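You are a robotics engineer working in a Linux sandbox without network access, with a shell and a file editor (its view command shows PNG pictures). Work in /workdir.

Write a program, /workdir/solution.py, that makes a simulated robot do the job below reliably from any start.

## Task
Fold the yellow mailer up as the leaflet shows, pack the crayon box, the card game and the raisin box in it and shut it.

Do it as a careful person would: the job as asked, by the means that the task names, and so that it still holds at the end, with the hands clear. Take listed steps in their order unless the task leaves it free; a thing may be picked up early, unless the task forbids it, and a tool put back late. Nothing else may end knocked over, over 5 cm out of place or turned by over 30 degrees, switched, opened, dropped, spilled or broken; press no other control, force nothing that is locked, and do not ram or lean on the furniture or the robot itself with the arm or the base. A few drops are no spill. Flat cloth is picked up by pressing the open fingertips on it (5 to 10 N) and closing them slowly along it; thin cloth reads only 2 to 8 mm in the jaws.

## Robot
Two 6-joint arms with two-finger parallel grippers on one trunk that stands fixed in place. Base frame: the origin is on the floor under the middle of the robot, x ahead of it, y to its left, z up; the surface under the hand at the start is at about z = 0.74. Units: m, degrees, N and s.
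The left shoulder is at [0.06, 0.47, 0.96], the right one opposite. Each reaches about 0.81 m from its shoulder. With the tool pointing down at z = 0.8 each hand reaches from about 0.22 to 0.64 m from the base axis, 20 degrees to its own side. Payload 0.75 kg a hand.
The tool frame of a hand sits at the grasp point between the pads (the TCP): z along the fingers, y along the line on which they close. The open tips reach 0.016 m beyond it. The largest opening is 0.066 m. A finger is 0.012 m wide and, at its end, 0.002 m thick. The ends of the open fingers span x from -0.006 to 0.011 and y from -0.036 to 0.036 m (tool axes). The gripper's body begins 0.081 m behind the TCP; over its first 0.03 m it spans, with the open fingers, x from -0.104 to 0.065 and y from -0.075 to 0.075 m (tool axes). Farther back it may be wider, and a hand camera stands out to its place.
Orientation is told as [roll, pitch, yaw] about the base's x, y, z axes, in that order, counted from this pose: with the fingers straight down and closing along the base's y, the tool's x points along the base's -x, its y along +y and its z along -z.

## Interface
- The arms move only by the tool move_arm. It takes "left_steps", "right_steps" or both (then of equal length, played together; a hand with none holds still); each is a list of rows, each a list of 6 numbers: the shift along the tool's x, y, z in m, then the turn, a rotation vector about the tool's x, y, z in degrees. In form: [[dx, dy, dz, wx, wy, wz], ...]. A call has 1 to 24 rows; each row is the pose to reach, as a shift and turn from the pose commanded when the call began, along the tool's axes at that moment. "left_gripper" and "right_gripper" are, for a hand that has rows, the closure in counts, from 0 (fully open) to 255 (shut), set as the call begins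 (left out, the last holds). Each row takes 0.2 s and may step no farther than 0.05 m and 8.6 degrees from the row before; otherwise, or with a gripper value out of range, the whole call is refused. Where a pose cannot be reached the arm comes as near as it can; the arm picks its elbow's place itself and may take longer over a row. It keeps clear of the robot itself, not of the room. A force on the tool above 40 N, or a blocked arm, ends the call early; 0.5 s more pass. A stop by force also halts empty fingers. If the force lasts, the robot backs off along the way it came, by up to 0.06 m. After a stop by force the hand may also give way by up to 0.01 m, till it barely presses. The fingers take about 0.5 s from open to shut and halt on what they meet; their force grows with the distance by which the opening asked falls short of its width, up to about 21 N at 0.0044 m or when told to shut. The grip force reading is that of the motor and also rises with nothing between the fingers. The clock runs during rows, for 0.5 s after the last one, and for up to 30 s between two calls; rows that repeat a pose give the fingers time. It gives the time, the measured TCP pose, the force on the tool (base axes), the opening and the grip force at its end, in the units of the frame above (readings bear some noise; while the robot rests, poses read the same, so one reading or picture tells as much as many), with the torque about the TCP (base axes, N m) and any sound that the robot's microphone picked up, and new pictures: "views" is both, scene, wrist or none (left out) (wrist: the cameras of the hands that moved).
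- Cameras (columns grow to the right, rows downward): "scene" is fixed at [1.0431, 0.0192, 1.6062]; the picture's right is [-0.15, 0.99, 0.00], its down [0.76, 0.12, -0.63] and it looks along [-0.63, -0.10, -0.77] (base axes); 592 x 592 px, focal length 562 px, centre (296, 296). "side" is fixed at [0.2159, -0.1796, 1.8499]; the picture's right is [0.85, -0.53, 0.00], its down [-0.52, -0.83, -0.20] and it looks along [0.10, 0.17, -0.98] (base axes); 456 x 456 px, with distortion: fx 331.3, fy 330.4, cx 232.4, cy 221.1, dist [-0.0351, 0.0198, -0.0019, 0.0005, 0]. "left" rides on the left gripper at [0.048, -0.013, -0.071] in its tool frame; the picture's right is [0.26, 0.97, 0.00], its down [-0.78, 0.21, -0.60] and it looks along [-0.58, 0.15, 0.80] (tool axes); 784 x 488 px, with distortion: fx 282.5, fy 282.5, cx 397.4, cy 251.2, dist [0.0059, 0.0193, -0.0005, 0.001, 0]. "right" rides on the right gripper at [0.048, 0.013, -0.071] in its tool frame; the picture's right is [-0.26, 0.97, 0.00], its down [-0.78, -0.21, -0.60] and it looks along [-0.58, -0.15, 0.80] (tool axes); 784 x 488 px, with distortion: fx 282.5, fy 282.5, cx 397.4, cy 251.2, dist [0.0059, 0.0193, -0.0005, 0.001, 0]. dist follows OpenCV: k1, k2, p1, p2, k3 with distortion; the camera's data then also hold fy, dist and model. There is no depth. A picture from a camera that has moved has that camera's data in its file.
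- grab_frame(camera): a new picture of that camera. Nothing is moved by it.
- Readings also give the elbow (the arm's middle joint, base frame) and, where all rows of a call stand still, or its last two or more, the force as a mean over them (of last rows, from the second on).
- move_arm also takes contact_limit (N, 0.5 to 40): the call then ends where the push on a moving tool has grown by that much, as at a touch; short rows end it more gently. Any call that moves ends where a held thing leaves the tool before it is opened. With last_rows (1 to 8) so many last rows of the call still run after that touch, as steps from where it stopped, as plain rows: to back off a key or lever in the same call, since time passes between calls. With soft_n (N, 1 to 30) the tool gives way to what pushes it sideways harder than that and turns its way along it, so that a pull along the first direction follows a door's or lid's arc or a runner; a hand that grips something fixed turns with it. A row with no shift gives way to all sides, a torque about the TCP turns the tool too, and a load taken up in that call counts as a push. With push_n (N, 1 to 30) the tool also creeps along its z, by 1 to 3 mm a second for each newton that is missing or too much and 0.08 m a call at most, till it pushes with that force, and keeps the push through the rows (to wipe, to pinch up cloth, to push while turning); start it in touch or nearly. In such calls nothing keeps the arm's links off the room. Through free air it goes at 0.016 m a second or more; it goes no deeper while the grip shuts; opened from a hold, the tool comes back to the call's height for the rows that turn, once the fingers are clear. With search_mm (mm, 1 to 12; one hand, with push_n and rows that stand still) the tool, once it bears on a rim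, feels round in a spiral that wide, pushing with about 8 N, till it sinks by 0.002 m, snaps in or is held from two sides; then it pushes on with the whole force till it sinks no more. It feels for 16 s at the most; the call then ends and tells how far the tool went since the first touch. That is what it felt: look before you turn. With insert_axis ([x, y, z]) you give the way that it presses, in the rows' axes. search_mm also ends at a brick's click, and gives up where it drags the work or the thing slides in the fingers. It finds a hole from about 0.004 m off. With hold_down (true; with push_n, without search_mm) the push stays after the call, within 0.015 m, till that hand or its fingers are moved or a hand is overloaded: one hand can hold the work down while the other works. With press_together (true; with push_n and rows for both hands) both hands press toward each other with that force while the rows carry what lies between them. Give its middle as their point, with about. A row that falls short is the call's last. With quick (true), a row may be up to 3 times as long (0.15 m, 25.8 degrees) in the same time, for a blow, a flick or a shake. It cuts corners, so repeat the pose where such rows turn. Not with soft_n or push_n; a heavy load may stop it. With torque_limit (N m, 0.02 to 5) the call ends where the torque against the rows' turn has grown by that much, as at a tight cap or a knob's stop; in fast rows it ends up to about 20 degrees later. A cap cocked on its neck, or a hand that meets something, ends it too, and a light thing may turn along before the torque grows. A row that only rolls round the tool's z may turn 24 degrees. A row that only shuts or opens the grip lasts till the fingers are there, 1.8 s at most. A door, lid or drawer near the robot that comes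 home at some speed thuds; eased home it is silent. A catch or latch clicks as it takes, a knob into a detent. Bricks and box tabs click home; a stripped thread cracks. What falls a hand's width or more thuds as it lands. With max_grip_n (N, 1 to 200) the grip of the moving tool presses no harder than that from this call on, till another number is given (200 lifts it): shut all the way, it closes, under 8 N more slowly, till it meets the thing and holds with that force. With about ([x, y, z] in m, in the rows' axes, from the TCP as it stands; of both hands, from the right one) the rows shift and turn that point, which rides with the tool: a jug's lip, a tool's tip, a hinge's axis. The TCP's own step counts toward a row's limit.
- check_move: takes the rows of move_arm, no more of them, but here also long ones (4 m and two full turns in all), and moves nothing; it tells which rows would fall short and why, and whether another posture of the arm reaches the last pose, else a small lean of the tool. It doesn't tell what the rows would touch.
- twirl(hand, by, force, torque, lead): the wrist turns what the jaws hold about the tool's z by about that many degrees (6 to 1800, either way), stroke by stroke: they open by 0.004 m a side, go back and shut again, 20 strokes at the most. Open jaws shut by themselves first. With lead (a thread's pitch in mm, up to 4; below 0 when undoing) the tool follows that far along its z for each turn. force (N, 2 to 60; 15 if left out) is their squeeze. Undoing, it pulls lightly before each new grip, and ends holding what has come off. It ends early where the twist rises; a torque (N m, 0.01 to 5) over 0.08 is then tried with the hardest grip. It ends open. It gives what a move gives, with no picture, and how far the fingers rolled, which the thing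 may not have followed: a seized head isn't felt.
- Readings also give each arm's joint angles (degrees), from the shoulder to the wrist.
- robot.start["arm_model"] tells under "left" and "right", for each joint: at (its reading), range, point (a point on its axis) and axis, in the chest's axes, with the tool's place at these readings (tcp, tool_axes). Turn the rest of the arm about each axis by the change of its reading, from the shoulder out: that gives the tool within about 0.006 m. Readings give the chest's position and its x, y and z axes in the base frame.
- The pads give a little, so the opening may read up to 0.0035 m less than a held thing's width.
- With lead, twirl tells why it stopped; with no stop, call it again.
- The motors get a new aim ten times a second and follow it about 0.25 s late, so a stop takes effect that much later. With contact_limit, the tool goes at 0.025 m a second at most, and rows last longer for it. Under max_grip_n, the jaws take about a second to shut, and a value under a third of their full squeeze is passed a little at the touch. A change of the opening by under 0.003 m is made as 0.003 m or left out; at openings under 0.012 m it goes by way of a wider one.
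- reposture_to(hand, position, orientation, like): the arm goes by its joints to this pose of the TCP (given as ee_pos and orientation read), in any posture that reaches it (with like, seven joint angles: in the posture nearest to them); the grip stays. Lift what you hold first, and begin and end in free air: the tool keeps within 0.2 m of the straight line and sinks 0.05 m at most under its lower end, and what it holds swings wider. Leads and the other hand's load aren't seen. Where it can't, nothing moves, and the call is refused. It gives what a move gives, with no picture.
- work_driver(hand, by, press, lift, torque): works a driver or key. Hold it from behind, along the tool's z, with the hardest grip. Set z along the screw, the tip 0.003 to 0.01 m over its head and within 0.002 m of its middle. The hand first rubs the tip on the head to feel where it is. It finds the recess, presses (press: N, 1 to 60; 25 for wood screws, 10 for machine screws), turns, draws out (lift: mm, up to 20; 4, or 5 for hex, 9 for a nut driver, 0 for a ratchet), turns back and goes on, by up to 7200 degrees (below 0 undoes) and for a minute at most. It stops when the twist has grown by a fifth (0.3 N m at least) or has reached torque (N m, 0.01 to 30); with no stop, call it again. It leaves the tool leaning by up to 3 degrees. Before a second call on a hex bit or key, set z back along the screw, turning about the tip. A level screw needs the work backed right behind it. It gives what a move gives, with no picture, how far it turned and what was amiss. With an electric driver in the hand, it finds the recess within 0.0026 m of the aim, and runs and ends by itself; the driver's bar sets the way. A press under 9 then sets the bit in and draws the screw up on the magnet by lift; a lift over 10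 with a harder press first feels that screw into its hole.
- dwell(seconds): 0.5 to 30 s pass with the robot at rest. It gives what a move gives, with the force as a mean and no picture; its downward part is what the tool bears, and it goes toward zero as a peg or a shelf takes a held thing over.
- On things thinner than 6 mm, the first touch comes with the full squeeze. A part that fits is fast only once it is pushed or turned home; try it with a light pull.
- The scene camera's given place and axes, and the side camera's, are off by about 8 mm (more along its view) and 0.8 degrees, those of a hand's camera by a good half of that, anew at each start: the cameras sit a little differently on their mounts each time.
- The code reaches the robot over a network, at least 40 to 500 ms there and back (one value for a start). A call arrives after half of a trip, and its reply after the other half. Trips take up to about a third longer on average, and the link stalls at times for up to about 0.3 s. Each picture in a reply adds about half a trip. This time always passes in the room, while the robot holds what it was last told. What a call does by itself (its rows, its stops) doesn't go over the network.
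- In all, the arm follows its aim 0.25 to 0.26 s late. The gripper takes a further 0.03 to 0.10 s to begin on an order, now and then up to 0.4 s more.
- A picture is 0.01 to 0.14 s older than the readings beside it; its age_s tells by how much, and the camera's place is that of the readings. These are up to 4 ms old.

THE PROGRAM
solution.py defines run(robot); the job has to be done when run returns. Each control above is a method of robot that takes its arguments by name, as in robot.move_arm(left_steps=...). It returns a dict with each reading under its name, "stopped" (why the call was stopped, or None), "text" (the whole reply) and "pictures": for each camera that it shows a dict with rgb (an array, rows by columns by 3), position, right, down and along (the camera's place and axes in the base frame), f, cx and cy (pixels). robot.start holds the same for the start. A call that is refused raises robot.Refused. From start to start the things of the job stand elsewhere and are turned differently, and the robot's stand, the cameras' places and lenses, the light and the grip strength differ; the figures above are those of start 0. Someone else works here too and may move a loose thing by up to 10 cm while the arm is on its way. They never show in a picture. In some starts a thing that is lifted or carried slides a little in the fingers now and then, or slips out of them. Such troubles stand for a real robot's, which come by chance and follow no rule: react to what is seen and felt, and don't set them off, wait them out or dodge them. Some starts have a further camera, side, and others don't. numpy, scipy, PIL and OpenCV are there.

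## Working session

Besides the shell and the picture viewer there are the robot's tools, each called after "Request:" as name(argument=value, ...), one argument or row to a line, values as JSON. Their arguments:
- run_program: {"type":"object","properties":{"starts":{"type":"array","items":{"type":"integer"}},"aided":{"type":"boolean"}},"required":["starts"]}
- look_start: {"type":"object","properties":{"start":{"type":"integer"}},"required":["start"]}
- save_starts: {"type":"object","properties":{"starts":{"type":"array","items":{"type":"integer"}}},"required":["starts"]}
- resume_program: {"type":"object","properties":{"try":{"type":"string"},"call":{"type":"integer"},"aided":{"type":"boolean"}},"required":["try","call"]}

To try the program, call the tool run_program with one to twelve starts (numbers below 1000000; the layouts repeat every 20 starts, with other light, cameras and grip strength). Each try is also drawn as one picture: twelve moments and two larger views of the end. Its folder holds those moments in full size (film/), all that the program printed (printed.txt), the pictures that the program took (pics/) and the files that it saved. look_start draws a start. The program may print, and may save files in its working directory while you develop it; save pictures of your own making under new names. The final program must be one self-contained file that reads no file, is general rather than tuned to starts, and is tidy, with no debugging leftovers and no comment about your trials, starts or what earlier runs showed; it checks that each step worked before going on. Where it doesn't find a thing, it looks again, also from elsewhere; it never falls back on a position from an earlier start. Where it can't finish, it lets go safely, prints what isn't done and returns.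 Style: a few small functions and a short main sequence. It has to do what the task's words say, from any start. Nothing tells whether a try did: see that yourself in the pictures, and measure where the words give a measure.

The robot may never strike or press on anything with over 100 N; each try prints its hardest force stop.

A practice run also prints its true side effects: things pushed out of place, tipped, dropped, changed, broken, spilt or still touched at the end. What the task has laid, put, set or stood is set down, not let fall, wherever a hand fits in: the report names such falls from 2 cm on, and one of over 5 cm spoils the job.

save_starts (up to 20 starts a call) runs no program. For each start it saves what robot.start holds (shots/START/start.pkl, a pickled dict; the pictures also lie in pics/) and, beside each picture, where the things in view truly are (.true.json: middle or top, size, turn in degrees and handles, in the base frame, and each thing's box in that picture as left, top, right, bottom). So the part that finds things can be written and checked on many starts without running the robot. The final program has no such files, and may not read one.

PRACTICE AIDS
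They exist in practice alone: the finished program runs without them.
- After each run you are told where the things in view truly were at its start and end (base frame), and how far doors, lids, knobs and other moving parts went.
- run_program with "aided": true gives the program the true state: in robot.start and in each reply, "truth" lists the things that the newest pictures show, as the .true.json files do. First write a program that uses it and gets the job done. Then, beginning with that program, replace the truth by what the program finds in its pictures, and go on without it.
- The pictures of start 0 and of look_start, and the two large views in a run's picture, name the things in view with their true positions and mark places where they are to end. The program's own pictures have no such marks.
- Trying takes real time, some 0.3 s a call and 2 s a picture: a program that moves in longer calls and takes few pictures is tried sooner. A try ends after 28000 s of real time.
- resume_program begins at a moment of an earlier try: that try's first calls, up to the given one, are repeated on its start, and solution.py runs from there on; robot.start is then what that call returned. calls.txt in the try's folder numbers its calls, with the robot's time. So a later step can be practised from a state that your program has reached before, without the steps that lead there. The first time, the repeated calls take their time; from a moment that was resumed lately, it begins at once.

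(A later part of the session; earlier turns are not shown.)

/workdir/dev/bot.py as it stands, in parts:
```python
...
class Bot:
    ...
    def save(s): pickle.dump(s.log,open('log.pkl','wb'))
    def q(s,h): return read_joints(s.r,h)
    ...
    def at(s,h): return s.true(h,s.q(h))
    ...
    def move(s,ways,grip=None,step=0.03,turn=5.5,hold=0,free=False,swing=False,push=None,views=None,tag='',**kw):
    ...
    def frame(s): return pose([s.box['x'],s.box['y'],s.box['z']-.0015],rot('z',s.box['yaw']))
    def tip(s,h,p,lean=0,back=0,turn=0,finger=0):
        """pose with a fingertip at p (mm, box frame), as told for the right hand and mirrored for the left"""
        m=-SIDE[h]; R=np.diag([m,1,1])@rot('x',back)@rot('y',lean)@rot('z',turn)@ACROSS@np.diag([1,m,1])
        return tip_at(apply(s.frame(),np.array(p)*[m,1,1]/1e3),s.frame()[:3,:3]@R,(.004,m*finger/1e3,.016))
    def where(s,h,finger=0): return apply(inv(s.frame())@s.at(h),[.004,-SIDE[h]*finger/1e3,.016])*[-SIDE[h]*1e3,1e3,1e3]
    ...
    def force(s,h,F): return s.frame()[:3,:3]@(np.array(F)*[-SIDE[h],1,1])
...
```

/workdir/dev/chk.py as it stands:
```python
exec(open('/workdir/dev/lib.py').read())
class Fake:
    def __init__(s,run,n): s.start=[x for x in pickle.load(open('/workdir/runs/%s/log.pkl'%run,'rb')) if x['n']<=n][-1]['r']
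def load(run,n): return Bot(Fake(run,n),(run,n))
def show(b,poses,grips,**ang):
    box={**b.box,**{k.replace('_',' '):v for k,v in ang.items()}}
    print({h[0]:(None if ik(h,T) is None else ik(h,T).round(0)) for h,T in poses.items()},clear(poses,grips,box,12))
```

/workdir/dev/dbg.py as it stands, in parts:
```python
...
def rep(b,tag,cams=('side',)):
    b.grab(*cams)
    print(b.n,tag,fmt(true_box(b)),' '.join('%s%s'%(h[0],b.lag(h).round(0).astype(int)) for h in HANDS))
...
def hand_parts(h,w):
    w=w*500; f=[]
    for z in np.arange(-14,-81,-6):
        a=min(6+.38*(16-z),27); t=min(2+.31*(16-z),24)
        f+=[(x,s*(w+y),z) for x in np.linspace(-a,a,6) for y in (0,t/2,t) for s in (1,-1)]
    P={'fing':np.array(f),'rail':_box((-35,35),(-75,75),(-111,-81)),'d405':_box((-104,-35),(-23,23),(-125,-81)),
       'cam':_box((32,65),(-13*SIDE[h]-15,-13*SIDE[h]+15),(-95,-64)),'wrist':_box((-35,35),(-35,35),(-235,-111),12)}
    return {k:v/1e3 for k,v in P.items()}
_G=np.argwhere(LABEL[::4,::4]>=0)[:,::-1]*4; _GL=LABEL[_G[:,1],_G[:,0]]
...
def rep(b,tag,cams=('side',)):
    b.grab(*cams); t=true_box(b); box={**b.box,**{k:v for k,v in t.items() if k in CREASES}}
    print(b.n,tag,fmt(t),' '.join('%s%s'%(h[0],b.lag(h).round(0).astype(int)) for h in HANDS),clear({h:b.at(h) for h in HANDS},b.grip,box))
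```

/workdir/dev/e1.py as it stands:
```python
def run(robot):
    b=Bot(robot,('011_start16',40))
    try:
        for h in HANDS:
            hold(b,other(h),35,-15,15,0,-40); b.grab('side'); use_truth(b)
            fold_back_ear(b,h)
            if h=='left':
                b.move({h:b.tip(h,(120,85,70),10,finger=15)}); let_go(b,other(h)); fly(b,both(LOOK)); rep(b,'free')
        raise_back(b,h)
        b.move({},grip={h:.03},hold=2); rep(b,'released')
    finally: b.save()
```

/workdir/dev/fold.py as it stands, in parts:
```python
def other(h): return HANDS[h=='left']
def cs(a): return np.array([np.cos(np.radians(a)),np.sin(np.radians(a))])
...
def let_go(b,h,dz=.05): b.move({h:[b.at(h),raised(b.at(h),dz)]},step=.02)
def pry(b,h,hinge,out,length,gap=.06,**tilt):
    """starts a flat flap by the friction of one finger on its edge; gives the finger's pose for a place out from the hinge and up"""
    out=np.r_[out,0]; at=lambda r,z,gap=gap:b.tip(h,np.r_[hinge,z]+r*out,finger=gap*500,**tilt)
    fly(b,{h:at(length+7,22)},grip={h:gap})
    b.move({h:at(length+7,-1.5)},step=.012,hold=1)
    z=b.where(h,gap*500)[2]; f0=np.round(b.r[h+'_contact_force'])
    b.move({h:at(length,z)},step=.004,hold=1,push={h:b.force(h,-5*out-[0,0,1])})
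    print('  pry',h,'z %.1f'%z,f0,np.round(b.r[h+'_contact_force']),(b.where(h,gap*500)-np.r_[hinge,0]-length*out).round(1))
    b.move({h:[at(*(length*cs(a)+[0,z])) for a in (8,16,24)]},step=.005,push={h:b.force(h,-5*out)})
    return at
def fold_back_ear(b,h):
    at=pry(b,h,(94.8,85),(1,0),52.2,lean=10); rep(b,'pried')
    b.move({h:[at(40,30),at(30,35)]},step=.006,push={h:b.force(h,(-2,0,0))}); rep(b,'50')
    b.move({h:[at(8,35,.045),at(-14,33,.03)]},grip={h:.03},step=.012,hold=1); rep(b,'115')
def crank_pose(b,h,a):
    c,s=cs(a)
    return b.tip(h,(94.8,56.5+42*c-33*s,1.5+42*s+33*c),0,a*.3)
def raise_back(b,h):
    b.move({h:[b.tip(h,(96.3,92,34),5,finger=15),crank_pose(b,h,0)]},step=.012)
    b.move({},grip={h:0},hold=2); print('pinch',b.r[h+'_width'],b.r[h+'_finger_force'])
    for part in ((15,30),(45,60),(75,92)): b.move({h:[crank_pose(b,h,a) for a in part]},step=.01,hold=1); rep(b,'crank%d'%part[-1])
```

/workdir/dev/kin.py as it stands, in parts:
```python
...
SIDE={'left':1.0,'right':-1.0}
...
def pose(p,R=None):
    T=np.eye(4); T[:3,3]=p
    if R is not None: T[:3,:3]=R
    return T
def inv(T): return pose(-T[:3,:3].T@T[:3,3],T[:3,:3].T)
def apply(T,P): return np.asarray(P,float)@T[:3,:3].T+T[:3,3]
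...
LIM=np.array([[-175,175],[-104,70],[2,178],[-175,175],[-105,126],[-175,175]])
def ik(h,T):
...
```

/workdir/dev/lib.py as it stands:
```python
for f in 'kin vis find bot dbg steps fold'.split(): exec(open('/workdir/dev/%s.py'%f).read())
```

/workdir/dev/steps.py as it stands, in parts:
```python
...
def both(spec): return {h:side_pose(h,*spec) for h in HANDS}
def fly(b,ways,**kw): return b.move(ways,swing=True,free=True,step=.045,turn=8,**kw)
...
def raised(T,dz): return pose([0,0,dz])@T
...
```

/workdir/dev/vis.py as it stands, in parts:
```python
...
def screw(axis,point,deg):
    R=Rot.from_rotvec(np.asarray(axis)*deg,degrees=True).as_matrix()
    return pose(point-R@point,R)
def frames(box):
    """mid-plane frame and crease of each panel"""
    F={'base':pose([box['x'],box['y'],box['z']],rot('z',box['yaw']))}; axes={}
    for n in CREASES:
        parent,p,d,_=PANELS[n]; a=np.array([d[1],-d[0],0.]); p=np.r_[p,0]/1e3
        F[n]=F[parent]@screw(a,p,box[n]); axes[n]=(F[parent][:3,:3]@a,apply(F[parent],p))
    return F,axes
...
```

```bash
cd /workdir/dev; cat >> chk.py <<'E'
def card_tree(box):
    F,_=frames(box); C=np.zeros((len(_G),3))
    for i,T in enumerate(F.values()): C[_GL==i]=apply(T,np.c_[(_G[_GL==i]-300)/1e3,np.zeros((_GL==i).sum())])
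    return cKDTree(C)
def cloud(h,T,w,skip=0):
    P=np.vstack(list(hand_parts(h,w).values())); return apply(T,P[P[:,2]<-skip])
def room(P):
    d=np.hypot(np.maximum(P[:,0]-.175,0),np.maximum(P[:,2]-.833,0)).min()
    return min(d,((P[:,2]-.75-(P[:,0]-.56)*.9)*.74+(P[:,0]<.55)).min())
def B(b,**ang): return {**b.box,**{k.replace('_',' '):v for k,v in ang.items()}}
def best_holder(b,h,cases,us=(0,20,40,60,75),vs=(-40,-20,0,20,40),leans=(0,15,30),backs=(-10,0,10,20),turns=range(-180,180,20),n=4):
    """cases: (box, other hand's pose, its opening)"""
    trees=[card_tree(c[0]) for c in cases]; oth=cKDTree(np.vstack([cloud(other(h),c[1],c[2]) for c in cases])); out=[]
    P0=np.vstack(list(hand_parts(h,0).values())); P0=P0[P0[:,2]<-.02][::3]; C=cKDTree(np.vstack([t.data for t in trees]))
    for u in us:
     for v in vs:
      for l in leans:
       for k in backs:
        for t in turns:
            T=b.tip(h,(u,v,3),l,k,t); q=ik(h,T)
            if q is None or (q<LIM[:,0]+12).any() or (q>LIM[:,1]-12).any() or q[4]<15: continue
            P=apply(T,P0); s=(room(P)*1e3,C.query(P,distance_upper_bound=.04)[0].min()*1e3,oth.query(P,distance_upper_bound=.06)[0].min()*1e3-10)
            out.append((min(s)-.1*(l+abs(k))-.05*u,(u,v,l,k,t),np.round(s),q.round(0)))
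    out.sort(key=lambda x:-x[0])
    for o in out[:n]: print(*o[1:])
E
python3 - <<'E'
exec(open('chk.py').read())
b=load('011_start16',40); b.box.update(x=.30,y=0,yaw=-90)
def cp(a,k):
    c,s=cs(a); return b.tip('right',(94.8,56.5+42*c-33*s,1.5+42*s+33*c),0,k)
for a,k in ((60,0),(70,0),(75,5),(80,8),(85,15),(92,20)):
    show(b,{'right':cp(a,k)},{'right':.003},back=a,right_back_ear=90)
    print('   ',a,k,room(cloud('right',cp(a,k),0))*1e3)
best_holder(b,'left',[(b.box,b.tip('right',(81,85,33),10,finger=15),.03),(B(b,back=80,left_back_ear=57),cp(80,8),0)])
E
```

```text
{'r': array([  53.,   35.,   88.,    0.,   57., -127.])} 
    60 0 87.70207119019766
{'r': array([  54.,   34.,   90.,    0.,   56., -126.])} r.cam~RW:3
    70 0 79.61062412937835
{'r': array([  56.,   32.,   94.,   -5.,   51., -121.])} r.cam~RW:3
    75 5 62.757026861634436
{'r': array([  58.,   31.,   97.,   -9.,   48., -116.])} r.cam~RW:2
    80 8 50.866347712168064
{'r': array([  61.,   30.,  101.,  -19.,   43., -106.])} r.cam~RW:3
    85 15 29.364957194675714
{'r': array([ 64.,  30., 104., -28.,  41., -96.])} r.cam~RW:2
    92 20 12.751137916626272
(60, 20, 0, 20, 60) [26. 21. 29.] [-66.  39.  96.  29.  40. 153.]
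(75, 20, 0, 20, 60) [26. 21. 42.] [-65.  37. 100.  30.  38. 152.]
(40, -20, 0, 0, 80) [27. 17. 18.] [ -63.   42.   87.    0.   52. -163.]
(75, -20, 15, 0, -40) [26. 20. 36.] [-58.  32. 107. -17.  28.  97.]
```

```bash
cd /workdir/dev; python3 - <<'E'
s=open('fold.py').read()
s=s.replace("0,a*.3)","0,max(0,a-62)*.8)")
s=s.replace("for part in ((15,30),(45,60),(75,92))","for part in ((15,30),(45,60),(70,80))")
s+='''def draw_out(b,h,far):
    """slides the box away from the robot, one hand on its ear and one on its floor"""
    k=other(h); shift=pose(b.frame()[:3,1]*far); b.box['x']+=shift[0,3]; b.box['y']+=shift[1,3]
    b.move({h:crank_pose(b,h,85),k:shift@b.at(k)},step=.015,hold=1,push={k:b.force(k,(0,1.5,-3))}); rep(b,'slid')
    b.move({h:crank_pose(b,h,93),k:b.at(k)},step=.01,hold=1,push={k:(0,0,-9)}); rep(b,'93')
'''
open('fold.py','w').write(s)
s=open('e1.py').read()
s=s.replace("35,-15,15,0,-40","60,20,0,20,60").replace("        raise_back(b,h)\n","        raise_back(b,h); draw_out(b,h,.075)\n")
s=s.replace("b.move({},grip={h:.03},hold=2); rep(b,'released')","b.move({h:[crank_pose(b,h,a) for a in (75,55,40)]},step=.012); b.move({},grip={h:.03},hold=2); b.move({h:raised(b.at(h),.05)}); rep(b,'released',('side','scene','left','right'))")
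open('e1.py','w').write(s)
E
./mk e1.py
```

```text
(no output)
```

Request:
resume_program(
  try="011_start16",
  call=40,
  aided=true,
)

```text
start 16: the program ran to its end; ended at 163 s after 52 calls; force stops 0; side effects: parcel is still touched; picture: runs/020_start16/film.png
truly, at the start (base frame, m): yellow mailer middle [0.35, 0.145, 0.741], turned 146.0 degrees; crayon box middle [0.357, 0.363, 0.748], turned -25.0 degrees; yellow mailer inside top [0.348, 0.142, 0.743], turned 146.0 degrees; card game middle [0.551, -0.341, 0.749], turned -67.0 degrees; raisin box middle [0.368, -0.368, 0.749], turned 21.0 degrees; yellow mailer front wall middle [0.4, 0.219, 0.741], turned to 0.0 degrees (shut 90.0, open 0.0); yellow mailer left lid wing middle [0.344, -0.064, 0.741], turned to 0.0 degrees (shut 90.0, open 0.0); yellow mailer right front ear middle [0.299, 0.284, 0.741], turned to -0.0 degrees (shut 90.0, open 0.0); yellow mailer right outer wall middle [0.241, 0.218, 0.741], turned to -0.0 degrees (shut 90.0, open 0.0); yellow mailer left front ear middle [0.499, 0.151, 0.741], turned to -0.0 degrees (shut 90.0, open 0.0); yellow mailer back wall middle [0.301, 0.071, 0.741], turned to -0.0 degrees (shut 90.0, open 0.0); yellow mailer tuck flap middle [0.206, -0.072, 0.741], turned to -0.0 degrees (shut 90.0, open 0.0); yellow mailer left outer wall middle [0.459, 0.072, 0.741], turned to -0.0 degrees (shut 90.0, open 0.0); yellow mailer right wall top middle [0.211, 0.238, 0.741], turned to -0.0 degrees (shut 90.0, open 0.0); yellow mailer lid middle [0.252, -0.002, 0.741], turned to -0.0 degrees (shut 90.0, open 0.0); yellow mailer right back ear middle [0.202, 0.139, 0.741], turned to 0.0 degrees (shut 90.0, open 0.0)
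truly, at the end (base frame, m): yellow mailer middle [0.364, -0.005, 0.741], turned -97.0 degrees; crayon box middle [0.357, 0.363, 0.748], turned -25.0 degrees; yellow mailer inside top [0.367, -0.006, 0.743], turned -97.0 degrees; card game middle [0.551, -0.341, 0.749], turned -67.0 degrees; raisin box middle [0.368, -0.368, 0.749], turned 21.0 degrees; yellow mailer left outer wall middle [0.379, 0.125, 0.742], turned to 0.0 degrees (shut 90.0, open 0.0); yellow mailer left back ear middle [0.465, 0.103, 0.749], turned to 17.5 degrees (shut 90.0, open 0.0); yellow mailer left wall top middle [0.383, 0.161, 0.742], turned to 0.2 degrees (shut 90.0, open 0.0); yellow mailer back wall middle [0.452, -0.016, 0.742], turned to 0.0 degrees (shut 90.0, open 0.0); yellow mailer right back ear middle [0.437, -0.132, 0.752], turned to 24.5 degrees (shut 90.0, open 0.0); yellow mailer left front ear middle [0.291, 0.124, 0.742], turned to 0.1 degrees (shut 90.0, open 0.0); yellow mailer front wall middle [0.275, 0.005, 0.742], turned to 0.0 degrees (shut 90.0, open 0.0); yellow mailer left inner wall middle [0.387, 0.196, 0.742], turned to 0.0 degrees (shut 90.0, open 0.0); yellow mailer right outer wall middle [0.348, -0.135, 0.741], turned to -0.0 degrees (shut 90.0, open 0.0); yellow mailer right lid wing middle [0.526, -0.136, 0.742], turned to 0.1 degrees (shut 90.0, open 0.0); yellow mailer right wall top middle [0.344, -0.171, 0.742], turned to 0.1 degrees (shut 90.0, open 0.0)
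truly, parts that move: yellow mailer front wall turns from 90 (shut) to 0 (open) degrees: 0 at the start, 0 to 0.1 on the way, 0 at the end; yellow mailer left lid wing turns from 90 (shut) to 0 (open) degrees: 0 at the start, 0 to 0.1 on the way, 0.1 at the end; yellow mailer right front ear turns from 90 (shut) to 0 (open) degrees: -0 at the start, -0 to -0 on the way, 0 at the end; yellow mailer right outer wall turns from 90 (shut) to 0 (open) degrees: -0 at the start, -0 to 0.1 on the way, -0 at the end; yellow mailer left front ear turns from 90 (shut) to 0 (open) degrees: -0 at the start, -0 to 0.1 on the way, 0.1 at the end; yellow mailer back wall turns from 90 (shut) to 0 (open) degrees: -0 at the start, -0 to -0 on the way, 0 at the end; yellow mailer tuck flap turns from 90 (shut) to 0 (open) degrees: -0 at the start, -0 to -0 on the way, -0 at the end; yellow mailer left outer wall turns from 90 (shut) to 0 (open) degrees: -0 at the start, -0 to 0.1 on the way, 0 at the end
  pry left z 1.5 [ 1.  2. 11.] [-6. 15.  2.] [-4.2  2.6  3. ]
50 pried LBE=27 | 304 0 -93 t0 l[-4  4  3] r[ 3 -2  0] 
52 50 LBE=39 | 304 0 -94 t0 l[5 6 1] r[ 3 -2  0] 
54 115 LBE=18 | 309 -3 -98 t0 l[-2 -1  0] r[ 5 -2  0] 
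59 free LBE=18 | 308 -4 -98 t0 l[-1  1 -1] r[0 1 1] 
  pry right z 0.6 [1. 1. 7.] [ -3. -12.   2.] [-1.6 -0.3  1. ]
69 pried LBE=18 RBE=26 | 309 -3 -97 t0 l[ 2 -2  0] r[-2  2  3] 
71 50 LBE=18 RBE=42 | 309 -3 -96 t0 l[ 3 -2  0] r[5 5 2] 
73 115 LBE=18 RBE=55 | 318 3 -89 t0 l[ 7 -2  0] r[20 27 12] 
pinch 0.0 22.6
77 crank30 LBE=18 RBE=25 | 318 3 -89 t0 l[ 7 -2  0] r[0 0 0] 
79 crank60 LBE=18 RBE=25 | 318 3 -89 t0 l[ 7 -2  0] r[0 0 0] 
81 crank80 LBE=18 RBE=25 | 318 3 -89 t0 l[ 7 -2  0] r[-1 -1  1] 
83 slid LBE=18 RBE=24 | 364 -5 -97 t0 l[2 1 0] r[-1  0  0] 
85 93 LBE=18 RBE=24 | 364 -5 -97 t0 l[ 0 -1  0] r[-1  0  1] hands:27
92 released LBE=18 RBE=24 | 364 -5 -97 t0 l[ 0 -1  0] r[ 0 -1 -1]
```

```bash
cd /workdir/dev; python3 - <<'E'
s=open('fold.py').read()
a=s.index("    b.move({h:[at(*(length*cs(a)+[0,z]))"); c=s.index("def crank_pose")
s=s[:a]+'''    for angles,short,force in (((8,16,24),0,5),((33,42),0,3.5),((53,64),3,1.5),((75,),8,0)):
        b.move({h:[at(*((length-short)*cs(a)+[0,z])) for a in angles]},step=.006,push={h:b.force(h,-force*(cs(angles[-1])[0]*out+[0,0,.5*cs(angles[-1])[1]]))}); rep(b,'  a%d'%angles[-1])
    return at
def fold_back_ear(b,h):
    at=pry(b,h,(94.8,85),(1,0),52.2,lean=10)
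    b.move({h:[at(6,35,.045),at(-14,33,.03)]},grip={h:.03},step=.012,hold=1); rep(b,'115')
'''+s[c:]
open('fold.py','w').write(s)
E
./mk e1.py
```

```text
(no output)
```

Request:
resume_program(
  try="011_start16",
  call=40,
  aided=true,
)

```text
start 16: the program ran to its end; ended at 169 s after 60 calls; force stops 0; side effects: parcel is still touched; picture: runs/021_start16/film.png
truly, at the start (base frame, m): yellow mailer middle [0.35, 0.145, 0.741], turned 146.0 degrees; crayon box middle [0.357, 0.363, 0.748], turned -25.0 degrees; yellow mailer inside top [0.348, 0.142, 0.743], turned 146.0 degrees; card game middle [0.551, -0.341, 0.749], turned -67.0 degrees; raisin box middle [0.368, -0.368, 0.749], turned 21.0 degrees; yellow mailer front wall middle [0.4, 0.219, 0.741], turned to 0.0 degrees (shut 90.0, open 0.0); yellow mailer left lid wing middle [0.344, -0.064, 0.741], turned to 0.0 degrees (shut 90.0, open 0.0); yellow mailer right front ear middle [0.299, 0.284, 0.741], turned to -0.0 degrees (shut 90.0, open 0.0); yellow mailer right outer wall middle [0.241, 0.218, 0.741], turned to -0.0 degrees (shut 90.0, open 0.0); yellow mailer left front ear middle [0.499, 0.151, 0.741], turned to -0.0 degrees (shut 90.0, open 0.0); yellow mailer back wall middle [0.301, 0.071, 0.741], turned to -0.0 degrees (shut 90.0, open 0.0); yellow mailer tuck flap middle [0.206, -0.072, 0.741], turned to -0.0 degrees (shut 90.0, open 0.0); yellow mailer left outer wall middle [0.459, 0.072, 0.741], turned to -0.0 degrees (shut 90.0, open 0.0); yellow mailer right wall top middle [0.211, 0.238, 0.741], turned to -0.0 degrees (shut 90.0, open 0.0); yellow mailer lid middle [0.252, -0.002, 0.741], turned to -0.0 degrees (shut 90.0, open 0.0);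 yellow mailer right back ear middle [0.202, 0.139, 0.741], turned to 0.0 degrees (shut 90.0, open 0.0)
truly, at the end (base frame, m): yellow mailer middle [0.347, 0.0, 0.741], turned -101.0 degrees; crayon box middle [0.357, 0.363, 0.748], turned -25.0 degrees; yellow mailer inside top [0.351, -0.001, 0.743], turned -101.0 degrees; card game middle [0.551, -0.341, 0.749], turned -67.0 degrees; raisin box middle [0.368, -0.368, 0.749], turned 21.0 degrees; yellow mailer left outer wall middle [0.372, 0.128, 0.742], turned to 0.0 degrees (shut 90.0, open 0.0); yellow mailer left back ear middle [0.456, 0.101, 0.745], turned to 8.6 degrees (shut 90.0, open 0.0); yellow mailer back wall middle [0.435, -0.017, 0.742], turned to 0.0 degrees (shut 90.0, open 0.0); yellow mailer left wall top middle [0.378, 0.164, 0.742], turned to 0.2 degrees (shut 90.0, open 0.0); yellow mailer right back ear middle [0.411, -0.134, 0.745], turned to 8.0 degrees (shut 90.0, open 0.0); yellow mailer left front ear middle [0.283, 0.134, 0.742], turned to 0.1 degrees (shut 90.0, open 0.0); yellow mailer left inner wall middle [0.385, 0.198, 0.742], turned to 0.0 degrees (shut 90.0, open 0.0); yellow mailer front wall middle [0.26, 0.016, 0.742], turned to 0.0 degrees (shut 90.0, open 0.0); yellow mailer right lid wing middle [0.5, -0.142, 0.742], turned to 0.0 degrees (shut 90.0, open 0.0); yellow mailer left lid wing middle [0.541, 0.076, 0.742], turned to 0.0 degrees (shut 90.0, open 0.0); yellow mailer lid middle [0.521, -0.033, 0.741], turned to -0.0 degrees (shut 90.0, open 0.0)
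truly, parts that move: yellow mailer front wall turns from 90 (shut) to 0 (open) degrees: 0 at the start, 0 to 0 on the way, 0 at the end; yellow mailer left lid wing turns from 90 (shut) to 0 (open) degrees: 0 at the start, 0 to 0 on the way, 0 at the end; yellow mailer right front ear turns from 90 (shut) to 0 (open) degrees: -0 at the start, -0 to -0 on the way, 0 at the end; yellow mailer right outer wall turns from 90 (shut) to 0 (open) degrees: -0 at the start, -0 to -0 on the way, 0 at the end; yellow mailer left front ear turns from 90 (shut) to 0 (open) degrees: -0 at the start, -0 to 0.1 on the way, 0.1 at the end; yellow mailer back wall turns from 90 (shut) to 0 (open) degrees: -0 at the start, -0 to -0 on the way, 0 at the end; yellow mailer tuck flap turns from 90 (shut) to 0 (open) degrees: -0 at the start, -0 to -0 on the way, -0 at the end; yellow mailer left outer wall turns from 90 (shut) to 0 (open) degrees: -0 at the start, -0 to -0 on the way, 0 at the end
  pry left z 1.5 [ 1. -0. 11.] [-4. 15.  1.] [-4.2  1.5  3. ]
50   a24 LBE=25 | 303 0 -93 t0 l[-3  2  2] r[ 3 -2  0] 
52   a42 LBE=9 | 303 0 -93 t0 l[-10  -7   0] r[ 3 -2  0] 
54   a64 LBE=9 | 303 0 -93 t0 l[-2 -2 -1] r[ 3 -2  0] 
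56   a75 LBE=9 | 303 0 -93 t0 l[1 0 0] r[ 3 -2  0] 
58 115 LBE=9 | 303 0 -93 t0 l[0 1 0] r[ 3 -2  0] 
63 free LBE=9 | 303 0 -93 t0 l[-1  1 -1] r[-1  2  0] 
  pry right z 0.6 [-0. -1.  7.] [ -2. -12.   1.] [-4.4  0.4  2.1]
73   a24 LBE=9 RBE=25 | 303 0 -92 t0 l[ 3 -2  0] r[-4  2  2] 
75   a42 LBE=9 RBE=8 | 303 0 -92 t0 l[ 3 -2  0] r[-8 -7  1] 
77   a64 LBE=9 RBE=8 | 303 0 -92 t0 l[ 3 -2  0] r[-1 -3  0] 
79   a75 LBE=9 RBE=8 | 303 0 -92 t0 l[ 3 -2  0] r[ 1 -1  0] 
81 115 LBE=9 RBE=8 | 303 0 -92 t0 l[ 3 -2  0] r[ 0 -1  1] 
pinch 0.0 23.3
85 crank30 LBE=9 RBE=8 | 303 0 -92 t0 l[ 3 -2  0] r[-1  0  0] 
87 crank60 LBE=9 RBE=8 | 303 0 -92 t0 l[ 3 -2  0] r[-1  0  0] 
89 crank80 LBE=9 RBE=8 | 303 0 -92 t0 l[ 3 -2  0] r[-1 -1  0] 
91 slid LBE=9 RBE=8 | 348 -1 -101 t0 l[ 1 -1  0] r[-1  1  1] 
93 93 LBE=9 RBE=8 | 347 0 -101 t0 l[ 1 -1  0] r[-1 -1  1] hands:25
100 released LBE=9 RBE=8 | 347 0 -101 t0 l[ 1 -1  0] r[ 1 -1  0]
```

```bash
cd /workdir/dev; python3 - <<'E'
s=open('fold.py').read()
a=s.index("def pry"); c=s.index("def fold_back_ear")
s=s[:a]+'''def pry(b,h,hinge,out,length,gap=.06,**tilt):
    """starts a flat flap by the friction of one finger on its edge; gives the finger's pose for a place out from the hinge and up"""
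    out=np.r_[out,0]; at=lambda r,z,gap=gap:b.tip(h,np.r_[hinge,z]+r*out,finger=gap*500,**tilt)
    fly(b,{h:at(length+7,22)},grip={h:gap})
    for stages in ((((8,16,24,30),0,5),),(((10,20,30),0,4),((40,50),1,2.5),((62,75),6,0))):
        b.move({h:at(length+7,-1.5)},step=.012,hold=1)
        z=b.where(h,gap*500)[2]
        b.move({h:at(length,z)},step=.004,hold=1,push={h:b.force(h,-4.5*out-[0,0,3])})
        print('  pry',h,'z %.1f'%z,np.round(b.r[h+'_contact_force']),(b.where(h,gap*500)-np.r_[hinge,0]-length*out).round(1))
        for angles,short,force in stages:
            b.move({h:[at(*((length-short)*cs(a)+[0,z])) for a in angles]},step=.006,push={h:b.force(h,-force*out)}); rep(b,'  a%d'%angles[-1])
        if len(stages)==1: b.move({h:[at(length+8,length*.5),at(length+8,10)]},step=.015)
    return at
'''+s[c:]
open('fold.py','w').write(s)
E
./mk e1.py
```

```text
(no output)
```

Request:
resume_program(
  try="011_start16",
  call=40,
  aided=true,
)

```text
start 16: the program ran to its end; ended at 178 s after 66 calls; force stops 0; side effects: parcel is still touched; picture: runs/022_start16/film.png
truly, at the start (base frame, m): yellow mailer middle [0.35, 0.145, 0.741], turned 146.0 degrees; crayon box middle [0.357, 0.363, 0.748], turned -25.0 degrees; yellow mailer inside top [0.348, 0.142, 0.743], turned 146.0 degrees; card game middle [0.551, -0.341, 0.749], turned -67.0 degrees; raisin box middle [0.368, -0.368, 0.749], turned 21.0 degrees; yellow mailer front wall middle [0.4, 0.219, 0.741], turned to 0.0 degrees (shut 90.0, open 0.0); yellow mailer left lid wing middle [0.344, -0.064, 0.741], turned to 0.0 degrees (shut 90.0, open 0.0); yellow mailer right front ear middle [0.299, 0.284, 0.741], turned to -0.0 degrees (shut 90.0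, open 0.0); yellow mailer right outer wall middle [0.241, 0.218, 0.741], turned to -0.0 degrees (shut 90.0, open 0.0); yellow mailer left front ear middle [0.499, 0.151, 0.741], turned to -0.0 degrees (shut 90.0, open 0.0); yellow mailer back wall middle [0.301, 0.071, 0.741], turned to -0.0 degrees (shut 90.0, open 0.0); yellow mailer tuck flap middle [0.206, -0.072, 0.741], turned to -0.0 degrees (shut 90.0, open 0.0); yellow mailer left outer wall middle [0.459, 0.072, 0.741], turned to -0.0 degrees (shut 90.0, open 0.0); yellow mailer right wall top middle [0.211, 0.238, 0.741], turned to -0.0 degrees (shut 90.0, open 0.0); yellow mailer lid middle [0.252, -0.002, 0.741], turned to -0.0 degrees (shut 90.0, open 0.0); yellow mailer right back ear middle [0.202, 0.139, 0.741], turned to 0.0 degrees (shut 90.0, open 0.0)
truly, at the end (base frame, m): yellow mailer middle [0.332, -0.003, 0.742], turned -90.0 degrees; crayon box middle [0.357, 0.363, 0.748], turned -25.0 degrees; yellow mailer inside top [0.336, -0.003, 0.743], turned -90.0 degrees; card game middle [0.551, -0.341, 0.749], turned -67.0 degrees; raisin box middle [0.368, -0.368, 0.749], turned 21.0 degrees; yellow mailer left back ear middle [0.418, 0.107, 0.764], turned to 53.4 degrees (shut 90.0, open 0.0); yellow mailer back wall middle [0.421, -0.003, 0.744], turned to 3.7 degrees (shut 90.0, open 0.0); yellow mailer left outer wall middle [0.332, 0.128, 0.742], turned to 0.1 degrees (shut 90.0, open 0.0); yellow mailer right back ear middle [0.418, -0.112, 0.764], turned to 54.5 degrees (shut 90.0, open 0.0); yellow mailer left wall top middle [0.332, 0.164, 0.742], turned to 0.3 degrees (shut 90.0, open 0.0); yellow mailer right lid wing middle [0.508, -0.114, 0.749], turned to -0.0 degrees (shut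 90.0, open 0.0); yellow mailer left lid wing middle [0.508, 0.108, 0.749], turned to 0.9 degrees (shut 90.0, open 0.0); yellow mailer lid middle [0.508, -0.003, 0.749], turned to -0.7 degrees (shut 90.0, open 0.0); yellow mailer left inner wall middle [0.332, 0.199, 0.742], turned to 0.1 degrees (shut 90.0, open 0.0); yellow mailer left front ear middle [0.244, 0.117, 0.742], turned to 1.1 degrees (shut 90.0, open 0.0); yellow mailer front wall middle [0.243, -0.003, 0.742], turned to 0.0 degrees (shut 90.0, open 0.0)
truly, parts that move: yellow mailer front wall turns from 90 (shut) to 0 (open) degrees: 0 at the start, 0 to 0 on the way, 0 at the end; yellow mailer left lid wing turns from 90 (shut) to 0 (open) degrees: 0 at the start, 0 to 3.8 on the way, 0.9 at the end; yellow mailer right front ear turns from 90 (shut) to 0 (open) degrees: -0 at the start, -0 to -0 on the way, 0 at the end; yellow mailer right outer wall turns from 90 (shut) to 0 (open) degrees: -0 at the start, -0 to 0.4 on the way, 0.4 at the end; yellow mailer left front ear turns from 90 (shut) to 0 (open) degrees: -0 at the start, -0 to 3.9 on the way, 1.1 at the end; yellow mailer back wall turns from 90 (shut) to 0 (open) degrees: -0 at the start, -0 to 22.6 on the way, 3.7 at the end; yellow mailer tuck flap turns from 90 (shut) to 0 (open) degrees: -0 at the start, -0 to -0 on the way, -0 at the end; yellow mailer left outer wall turns from 90 (shut) to 0 (open) degrees: -0 at the start, -0 to 4.9 on the way, 0.1 at the end
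  pry left z 1.4 [-5. 15. 10.] [-1.6  1.   1.8]
50   a30 LBE=34 | 303 1 -93 t0 l[-4  3  5] r[ 2 -2  0] 
  pry left z 1.4 [-4. 12.  7.] [-6.5 -2.9  1.7]
55   a30 LBE=46 | 303 1 -93 t0 l[-12  -5   2] r[ 2 -2  0] 
57   a50 LBE=61 | 303 1 -93 t0 l[-9 -5  0] r[ 2 -2  0] 
59   a75 LBE=71 | 303 1 -93 t0 l[ 3  2 -1] r[ 2 -2  0] 
61 115 LBE=108 | 303 1 -93 t0 l[3 2 0] r[ 2 -2  0] 
66 free LBE=54 | 302 1 -93 t0 l[ 0  1 -1] r[-1  2  0] 
  pry right z 0.7 [ -6. -16.   8.] [-1.5 -1.3  0.7]
76   a30 LBE=54 RBE=34 | 303 0 -92 t0 l[ 3 -2  0] r[-4  1  4] 
  pry right z 0.5 [ -4. -11.   8.] [-6.8 -4.4  1.1]
81   a30 LBE=54 RBE=46 | 303 0 -92 t0 l[ 3 -2  0] r[-12  -8   2] 
83   a50 LBE=54 RBE=59 | 303 0 -92 t0 l[ 3 -2  0] r[-8 -7  1] 
85   a75 LBE=54 RBE=72 | 303 0 -92 t0 l[ 3 -2  0] r[2 0 0] 
87 115 LBE=54 RBE=109 | 303 0 -92 t0 l[ 3 -2  0] r[ 2  1 -1] 
pinch 0.002 32.9
91 crank30 back=1 LFE=3 LBE=54 LO=4 RBE=86 | 296 -1 -96 t4 l[ 0 -5  2] r[ 5  7 -3] 
93 crank60 back=2 LFE=4 LBE=54 LO=4 RBE=86 | 287 -2 -100 t4 l[-3 -9  2] r[12 18 -3] 
95 crank80 back=15 LFE=1 LBE=54 LO=1 RBE=89 | 283 0 -103 t0 l[ -2 -10   0] r[13 17 -2] 
97 slid back=17 LBE=53 LW=1 RBE=90 | 326 -1 -94 t0 l[2 0 0] r[0 2 0] 
99 93 back=23 LBE=53 LW=1 RBE=90 | 326 0 -94 t0 l[ 1 -1  0] r[0 6 7] hands:29
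106 released back=4 lid=-1 LFE=1 LBE=53 LW=1 RBE=54 | 332 -3 -90 t0 l[3 0 0] r[-1 -1 -1]
```

```bash
cd /workdir/dev; python3 - <<'E'
s=open('fold.py').read()
s=s.replace("b.move({},grip={h:0},hold=2); print('pinch'","b.move({},grip={h:0},hold=4,max_grip_n=3); print('pinch'")
s=s.replace("(94.8,56.5+42*c-33*s,1.5+42*s+33*c)","(94.8,56.5+35*c-38*s,1.5+35*s+38*c)")
s=s.replace("rep(b,'crank%d'%part[-1])","rep(b,'crank%d %s %s'%(part[-1],b.r[h+'_width'],b.r[h+'_finger_force']))")
open('fold.py','w').write(s)
E
cat > e1.py <<'E'
def run(robot):
    b=Bot(robot,('022_start16',87)); h='right'
    try:
        raise_back(b,h); draw_out(b,h,.075)
        b.move({h:[crank_pose(b,h,a) for a in (75,55,40)]},step=.012); b.move({},grip={h:.03},hold=2,max_grip_n=200); b.move({h:raised(b.at(h),.05)}); rep(b,'released',('side','scene','left','right'))
    finally: b.save()
E
./mk e1.py
```

```text
(no output)
```

Request:
resume_program(
  try="022_start16",
  call=87,
  aided=true,
)

```text
start 16: the program crashed; ended at 179 s after 14 calls; force stops 1, the hardest at 40 N; side effects: none; picture: runs/023_start16/film.png
truly, at the start (base frame, m): yellow mailer middle [0.35, 0.145, 0.741], turned 146.0 degrees; crayon box middle [0.357, 0.363, 0.748], turned -25.0 degrees; yellow mailer inside top [0.348, 0.142, 0.743], turned 146.0 degrees; card game middle [0.551, -0.341, 0.749], turned -67.0 degrees; raisin box middle [0.368, -0.368, 0.749], turned 21.0 degrees; yellow mailer front wall middle [0.4, 0.219, 0.741], turned to 0.0 degrees (shut 90.0, open 0.0); yellow mailer left lid wing middle [0.344, -0.064, 0.741], turned to 0.0 degrees (shut 90.0, open 0.0); yellow mailer right front ear middle [0.299, 0.284, 0.741], turned to -0.0 degrees (shut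 90.0, open 0.0); yellow mailer right outer wall middle [0.241, 0.218, 0.741], turned to -0.0 degrees (shut 90.0, open 0.0); yellow mailer left front ear middle [0.499, 0.151, 0.741], turned to -0.0 degrees (shut 90.0, open 0.0); yellow mailer back wall middle [0.301, 0.071, 0.741], turned to -0.0 degrees (shut 90.0, open 0.0); yellow mailer tuck flap middle [0.206, -0.072, 0.741], turned to -0.0 degrees (shut 90.0, open 0.0); yellow mailer left outer wall middle [0.459, 0.072, 0.741], turned to -0.0 degrees (shut 90.0, open 0.0); yellow mailer right wall top middle [0.211, 0.238, 0.741], turned to -0.0 degrees (shut 90.0, open 0.0); yellow mailer lid middle [0.252, -0.002, 0.741], turned to -0.0 degrees (shut 90.0, open 0.0); yellow mailer right back ear middle [0.202, 0.139, 0.741], turned to 0.0 degrees (shut 90.0, open 0.0)
truly, at the end (base frame, m): yellow mailer middle [0.324, -0.007, 0.742], turned -85.0 degrees; crayon box middle [0.357, 0.363, 0.748], turned -25.0 degrees; yellow mailer inside top [0.328, -0.007, 0.743], turned -85.0 degrees; card game middle [0.551, -0.341, 0.749], turned -67.0 degrees; raisin box middle [0.368, -0.368, 0.749], turned 21.0 degrees; yellow mailer right back ear middle [0.421, -0.109, 0.762], turned to 54.4 degrees (shut 90.0, open 0.0); yellow mailer left back ear middle [0.403, 0.11, 0.762], turned to 53.3 degrees (shut 90.0, open 0.0); yellow mailer back wall middle [0.413, 0.001, 0.742], turned to 0.0 degrees (shut 90.0, open 0.0); yellow mailer left outer wall middle [0.314, 0.124, 0.742], turned to 0.4 degrees (shut 90.0, open 0.0); yellow mailer right lid wing middle [0.51, -0.103, 0.742], turned to 0.1 degrees (shut 90.0, open 0.0); yellow mailer right outer wall middle [0.335, -0.137, 0.742], turned to 0.0 degrees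 (shut 90.0, open 0.0); yellow mailer left lid wing middle [0.491, 0.118, 0.742], turned to 1.2 degrees (shut 90.0, open 0.0); yellow mailer left wall top middle [0.311, 0.159, 0.742], turned to 0.1 degrees (shut 90.0, open 0.0); yellow mailer lid middle [0.5, 0.008, 0.741], turned to 0.0 degrees (shut 90.0, open 0.0); yellow mailer right wall top middle [0.338, -0.173, 0.742], turned to 0.0 degrees (shut 90.0, open 0.0); yellow mailer right inner wall middle [0.341, -0.208, 0.742], turned to -0.1 degrees (shut 90.0, open 0.0)
truly, parts that move: yellow mailer front wall turns from 90 (shut) to 0 (open) degrees: 0 at the start, 0 to 0 on the way, 0 at the end; yellow mailer left lid wing turns from 90 (shut) to 0 (open) degrees: 0 at the start, 0 to 2.5 on the way, 1.2 at the end; yellow mailer right front ear turns from 90 (shut) to 0 (open) degrees: -0 at the start, -0 to -0 on the way, 0 at the end; yellow mailer right outer wall turns from 90 (shut) to 0 (open) degrees: -0 at the start, -0 to -0 on the way, 0 at the end; yellow mailer left front ear turns from 90 (shut) to 0 (open) degrees: -0 at the start, -0 to 0.9 on the way, 0.9 at the end; yellow mailer back wall turns from 90 (shut) to 0 (open) degrees: -0 at the start, -0.1 to 12.4 on the way, 0 at the end; yellow mailer tuck flap turns from 90 (shut) to 0 (open) degrees: -0 at the start, -0 to -0 on the way, -0 at the end; yellow mailer left outer wall turns from 90 (shut) to 0 (open) degrees: -0 at the start, -0 to 2.8 on the way, 0.4 at the end
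pinch 0.0026 5.6
91 crank30 0.003 3.9 back=8 LFE=1 LBE=54 LO=1 RBE=88 | 296 -1 -96 t1 l[ 1 -5  0] r[ 5  5 -3] 
93 crank60 0.004 4.7 back=10 LFE=1 LBE=54 LO=1 RBE=92 | 286 0 -101 t0 l[-1 -8  0] r[ 8 10 -4] 
95 crank80 0.0046 4.8 back=12 LFE=1 LBE=54 RBE=94 | 283 1 -103 t0 l[-1 -9  0] r[ 8 16  4] 
97 slid LBE=53 RBE=89 | 314 0 -93 t0 l[2 0 0] r[-1  0  1] 
99 93 LBE=53 RBE=89 | 313 1 -94 t0 l[ 1 -1 -1] r[-1  4  6] hands:24
TEXT 101 stopped in row 1 (left hand): the force on the tool passed its limit at 40 N (the readings are from after the stop); the commanded pose is now the measured one []
Traceback (most recent call last):
  File "solution.py", line 446, in run
    b.move({h:[crank_pose(b,h,a) for a in (75,55,40)]},step=.012); b.move({},grip={h:.03},hold=2,max_grip_n=200); b.move({h:raised(b.at(h),.05)}); rep(b,'released',('side','scene','left','right'))
                                                                   ~~~~~~^^^^^^^^^^^^^^^^^^^^^^^^^^^^^^^^^^^^^^^
  File "solution.py", line 285, in move
    s.note(tag); raise Trouble('a move was stopped: %s'%r['stopped'])
                 ^^^^^^^^^^^^^^^^^^^^^^^^^^^^^^^^^^^^^^^^^^^^^^^^^^^^
<run_path>.Trouble: a move was stopped: stopped in row 1 (left hand): the force on the tool passed its limit at 40 N (the readings are from after the stop); the commanded pose is now the measured one
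```

```bash
cd /workdir/dev; python3 - <<'E'
s=open('fold.py').read()
a=s.index("def crank_pose")
s=s[:a]+'''def on_back_wall(b,T,a):
    """a pose held on the flat back wall, once that wall is folded by a"""
    return b.frame()@screw([1,0,0],np.array([0,.0565,.0015]),a)@inv(b.frame())@T
def ear_grip(b,h,ear,slant,depth=34,finger=0):
    """the pinch on a back ear that stands at this angle on the flat wall, the fingers slanting towards the wall's foot"""
    c,s=cs(ear); m=-SIDE[h]; T=b.tip(h,(94.8,86,1.5+depth),0,-slant,0,finger)
    return b.frame()@screw([0,m,0],np.array([m*.0948,0,.0015]),90-ear)@inv(b.frame())@T
'''
open('fold.py','w').write(s)
E
python3 - <<'E'
exec(open('chk.py').read())
b=load('011_start16',40); b.box.update(x=.30,y=0,yaw=-90)
for ear,sl in ((75,35),(75,45),(65,45)):
  for x,a in ((.3,0),(.3,30),(.3,55),(.38,55),(.38,70),(.38,90)):
    b.box['x']=x; T=on_back_wall(b,ear_grip(b,'right',ear,sl),a); print(ear,sl,x,a,'room %.0f'%(room(cloud('right',T,0))*1e3),end=' ')
    show(b,{'right':T,'left':b.tip('left',(60,20,3),0,20,60)},{'right':.003,'left':0},back=a,right_back_ear=ear)
E
```

```text
75 35 0.3 0 room 148 {'r': array([  36.,   55.,   61.,   30.,   87., -157.]), 'l': array([-66.,  39.,  96.,  29.,  40., 153.])} 
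75 35 0.3 30 room 108 {'r': array([  45.,   34.,   94.,   17.,   49., -154.]), 'l': array([-66.,  39.,  96.,  29.,  40., 153.])} 
75 35 0.3 55 room 36 {'r': array([  56.,   26.,  112.,  -22.,   23., -115.]), 'l': array([-66.,  39.,  96.,  29.,  40., 153.])} 
75 35 0.38 55 room 111 {'r': array([  47.,   32.,  100.,  -12.,   27., -134.]), 'l': array([-57.,  44.,  85.,  25.,  43., 166.])} 
75 35 0.38 70 room 71 {'r': array([ 54.,  31., 109., -68.,  20., -77.]), 'l': array([-57.,  44.,  85.,  25.,  43., 166.])} 
75 35 0.38 90 room 40 {'r': array([  62.,   38.,  116., -113.,   40.,  -30.]), 'l': array([-57.,  44.,  85.,  25.,  43., 166.])} r.d405~RFE:4 r.d405~table:-2 l.rail~lid:2
75 45 0.3 0 room 103 {'r': array([  34.,   65.,   46.,   34.,  102., -155.]), 'l': array([-66.,  39.,  96.,  29.,  40., 153.])} 
75 45 0.3 30 room 133 {'r': array([  42.,   39.,   84.,   21.,   63., -158.]), 'l': array([-66.,  39.,  96.,  29.,  40., 153.])} 
75 45 0.3 55 room 55 {'r': array([  53.,   28.,  106.,   -1.,   33., -138.]), 'l': array([-66.,  39.,  96.,  29.,  40., 153.])} 
75 45 0.38 55 room 131 {'r': array([  45.,   35.,   91.,    2.,   40., -148.]), 'l': array([-57.,  44.,  85.,  25.,  43., 166.])} 
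75 45 0.38 70 room 88 {'r': array([  51.,   32.,  103.,  -29.,   24., -118.]), 'l': array([-57.,  44.,  85.,  25.,  43., 166.])} 
75 45 0.38 90 room 53 {'r': array([ 59.,  34., 113., -96.,  30., -49.]), 'l': array([-57.,  44.,  85.,  25.,  43., 166.])} r.d405~table:23 l.rail~lid:2
65 45 0.3 0 room 92 {'r': array([  32.,   62.,   55.,   39.,   96., -166.]), 'l': array([-66.,  39.,  96.,  29.,  40., 153.])} 
65 45 0.3 30 room 133 {'r': array([  39.,   38.,   89.,   29.,   59., -173.]), 'l': array([-66.,  39.,  96.,  29.,  40., 153.])} 
65 45 0.3 55 room 58 {'r': array([  49.,   26.,  110.,   14.,   27., -162.]), 'l': array([-66.,  39.,  96.,  29.,  40., 153.])} 
65 45 0.38 55 room 135 {'r': array([  41.,   34.,   95.,   15.,   35., -169.]), 'l': array([-57.,  44.,  85.,  25.,  43., 166.])} 
65 45 0.38 70 room 95 {'r': array([  47.,   30.,  108.,  -13.,   15., -143.]), 'l': array([-57.,  44.,  85.,  25.,  43., 166.])} 
65 45 0.38 90 room 61 {'r': array([  55.,   32.,  118., -117.,   24.,  -38.]), 'l': array([-57.,  44.,  85.,  25.,  43., 166.])} r.d405~table:23 l.rail~lid:2
```

```bash
cd /workdir/dev; cat >> fold.py <<'E'
def raise_back(b,h,far):
    """turns the back wall up by its ear and, half way, slides the box out from the robot"""
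    k=other(h); crank=lambda *angles:[on_back_wall(b,ear_grip(b,h,75,43),a) for a in angles]
    b.move({h:crank(0)},step=.012,turn=7,hold=1)
    b.move({},grip={h:0},hold=2); print('pinch',b.r[h+'_width'],b.r[h+'_finger_force'])
    b.move({h:crank(14,28)},step=.01); rep(b,'28')
    b.move({h:crank(42,55)},step=.01); rep(b,'55')
    shift=pose(b.frame()[:3,1]*far); b.box['x']+=shift[0,3]; b.box['y']+=shift[1,3]
    b.move({h:crank(55),k:shift@b.at(k)},step=.015,hold=1,push={k:b.force(k,(0,2,-3))}); rep(b,'slid')
    b.move({h:crank(68,80,92),k:b.at(k)},step=.01,hold=1,push={k:(0,0,-8)}); rep(b,'92')
    b.move({h:crank(75,55,38)},step=.012)
    b.move({},grip={h:.03},hold=2)
    b.move({h:b.at(h)@pose([0,0,-.05])})
E
cat > e1.py <<'E'
def run(robot):
    b=Bot(robot,('022_start16',87)); h='right'
    try:
        raise_back(b,h,.08); let_go(b,'left'); fly(b,both((.36,-.2,.95,80,25,75))); rep(b,'released',('side','scene','left','right'))
    finally: b.save()
E
./mk e1.py
```

```text
(no output)
```

Request:
resume_program(
  try="022_start16",
  call=87,
  aided=true,
)

```text
start 16: the program ran to its end; ended at 192 s after 20 calls; force stops 0; side effects: none; picture: runs/024_start16/film.png
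truly, at the start (base frame, m): yellow mailer middle [0.35, 0.145, 0.741], turned 146.0 degrees; crayon box middle [0.357, 0.363, 0.748], turned -25.0 degrees; yellow mailer inside top [0.348, 0.142, 0.743], turned 146.0 degrees; card game middle [0.551, -0.341, 0.749], turned -67.0 degrees; raisin box middle [0.368, -0.368, 0.749], turned 21.0 degrees; yellow mailer front wall middle [0.4, 0.219, 0.741], turned to 0.0 degrees (shut 90.0, open 0.0); yellow mailer left lid wing middle [0.344, -0.064, 0.741], turned to 0.0 degrees (shut 90.0, open 0.0); yellow mailer right front ear middle [0.299, 0.284, 0.741], turned to -0.0 degrees (shut 90.0, open 0.0); yellow mailer right outer wall middle [0.241, 0.218, 0.741], turned to -0.0 degrees (shut 90.0, open 0.0); yellow mailer left front ear middle [0.499, 0.151, 0.741], turned to -0.0 degrees (shut 90.0, open 0.0); yellow mailer back wall middle [0.301, 0.071, 0.741], turned to -0.0 degrees (shut 90.0, open 0.0); yellow mailer tuck flap middle [0.206, -0.072, 0.741], turned to -0.0 degrees (shut 90.0, open 0.0); yellow mailer left outer wall middle [0.459, 0.072, 0.741], turned to -0.0 degrees (shut 90.0, open 0.0); yellow mailer right wall top middle [0.211, 0.238, 0.741], turned to -0.0 degrees (shut 90.0, open 0.0); yellow mailer lid middle [0.252, -0.002, 0.741], turned to -0.0 degrees (shut 90.0, open 0.0); yellow mailer right back ear middle [0.202, 0.139, 0.741], turned to 0.0 degrees (shut 90.0, open 0.0)
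truly, at the end (base frame, m): yellow mailer middle [0.369, 0.0, 0.741], turned -91.0 degrees; crayon box middle [0.357, 0.363, 0.748], turned -25.0 degrees; yellow mailer inside top [0.373, 0.0, 0.743], turned -91.0 degrees; card game middle [0.551, -0.341, 0.749], turned -67.0 degrees; raisin box middle [0.368, -0.368, 0.749], turned 21.0 degrees; yellow mailer left inner wall middle [0.372, 0.202, 0.742], turned to 0.0 degrees (shut 90.0, open 0.0); yellow mailer right inner wall middle [0.367, -0.202, 0.742], turned to 0.0 degrees (shut 90.0, open 0.0); yellow mailer left wall top middle [0.371, 0.167, 0.742], turned to 0.2 degrees (shut 90.0, open 0.0); yellow mailer right wall top middle [0.367, -0.167, 0.742], turned to 0.1 degrees (shut 90.0, open 0.0); yellow mailer right back ear middle [0.442, -0.11, 0.775], turned to 54.7 degrees (shut 90.0, open 0.0); yellow mailer left back ear middle [0.444, 0.109, 0.774], turned to 53.6 degrees (shut 90.0, open 0.0); yellow mailer right outer wall middle [0.368, -0.131, 0.741], turned to -0.0 degrees (shut 90.0, open 0.0); yellow mailer left outer wall middle [0.371, 0.131, 0.742], turned to 0.1 degrees (shut 90.0, open 0.0); yellow mailer left front ear middle [0.283, 0.121, 0.742], turned to 0.1 degrees (shut 90.0, open 0.0); yellow mailer right front ear middle [0.28, -0.119, 0.742], turned to 0.0 degrees (shut 90.0, open 0.0); yellow mailer right lid wing middle [0.53, -0.113, 0.799], turned to 0.0 degrees (shut 90.0, open 0.0)
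truly, parts that move: yellow mailer front wall turns from 90 (shut) to 0 (open) degrees: 0 at the start, 0 to 0 on the way, 0 at the end; yellow mailer left lid wing turns from 90 (shut) to 0 (open) degrees: 0 at the start, -1.2 to 0 on the way, -1.2 at the end; yellow mailer right front ear turns from 90 (shut) to 0 (open) degrees: -0 at the start, -0 to -0 on the way, 0 at the end; yellow mailer right outer wall turns from 90 (shut) to 0 (open) degrees: -0 at the start, -0 to -0 on the way, -0 at the end; yellow mailer left front ear turns from 90 (shut) to 0 (open) degrees: -0 at the start, -0 to 0.1 on the way, 0.1 at the end; yellow mailer back wall turns from 90 (shut) to 0 (open) degrees: -0 at the start, -0 to 83.1 on the way, 29.2 at the end; yellow mailer tuck flap turns from 90 (shut) to 0 (open) degrees: -0 at the start, -0 to -0 on the way, -0 at the end; yellow mailer left outer wall turns from 90 (shut) to 0 (open) degrees: -0 at the start, -0 to 0.1 on the way, 0.1 at the end
pinch 0.002 32.9
91 28 back=28 LBE=54 RBE=76 | 303 0 -92 t0 l[ 3 -2  0] r[-2 -1  3] 
93 55 back=54 LBE=54 RBE=76 | 303 0 -92 t0 l[ 3 -2  0] r[-2 -2  2] 
95 slid back=46 LBE=54 RBE=76 | 371 -1 -91 t0 l[5 4 0] r[-5 -4  3] 
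97 92 back=83 LBE=54 LW=-1 RBE=78 | 372 -1 -90 t0 l[ 1 -1  0] r[-6 -4  5] l.rail~LW:5 r.d405~table:16
107 released LBE=54 RBE=55 | 369 0 -91 t0 l[ 0  0 -1] r[0 1 0]
```

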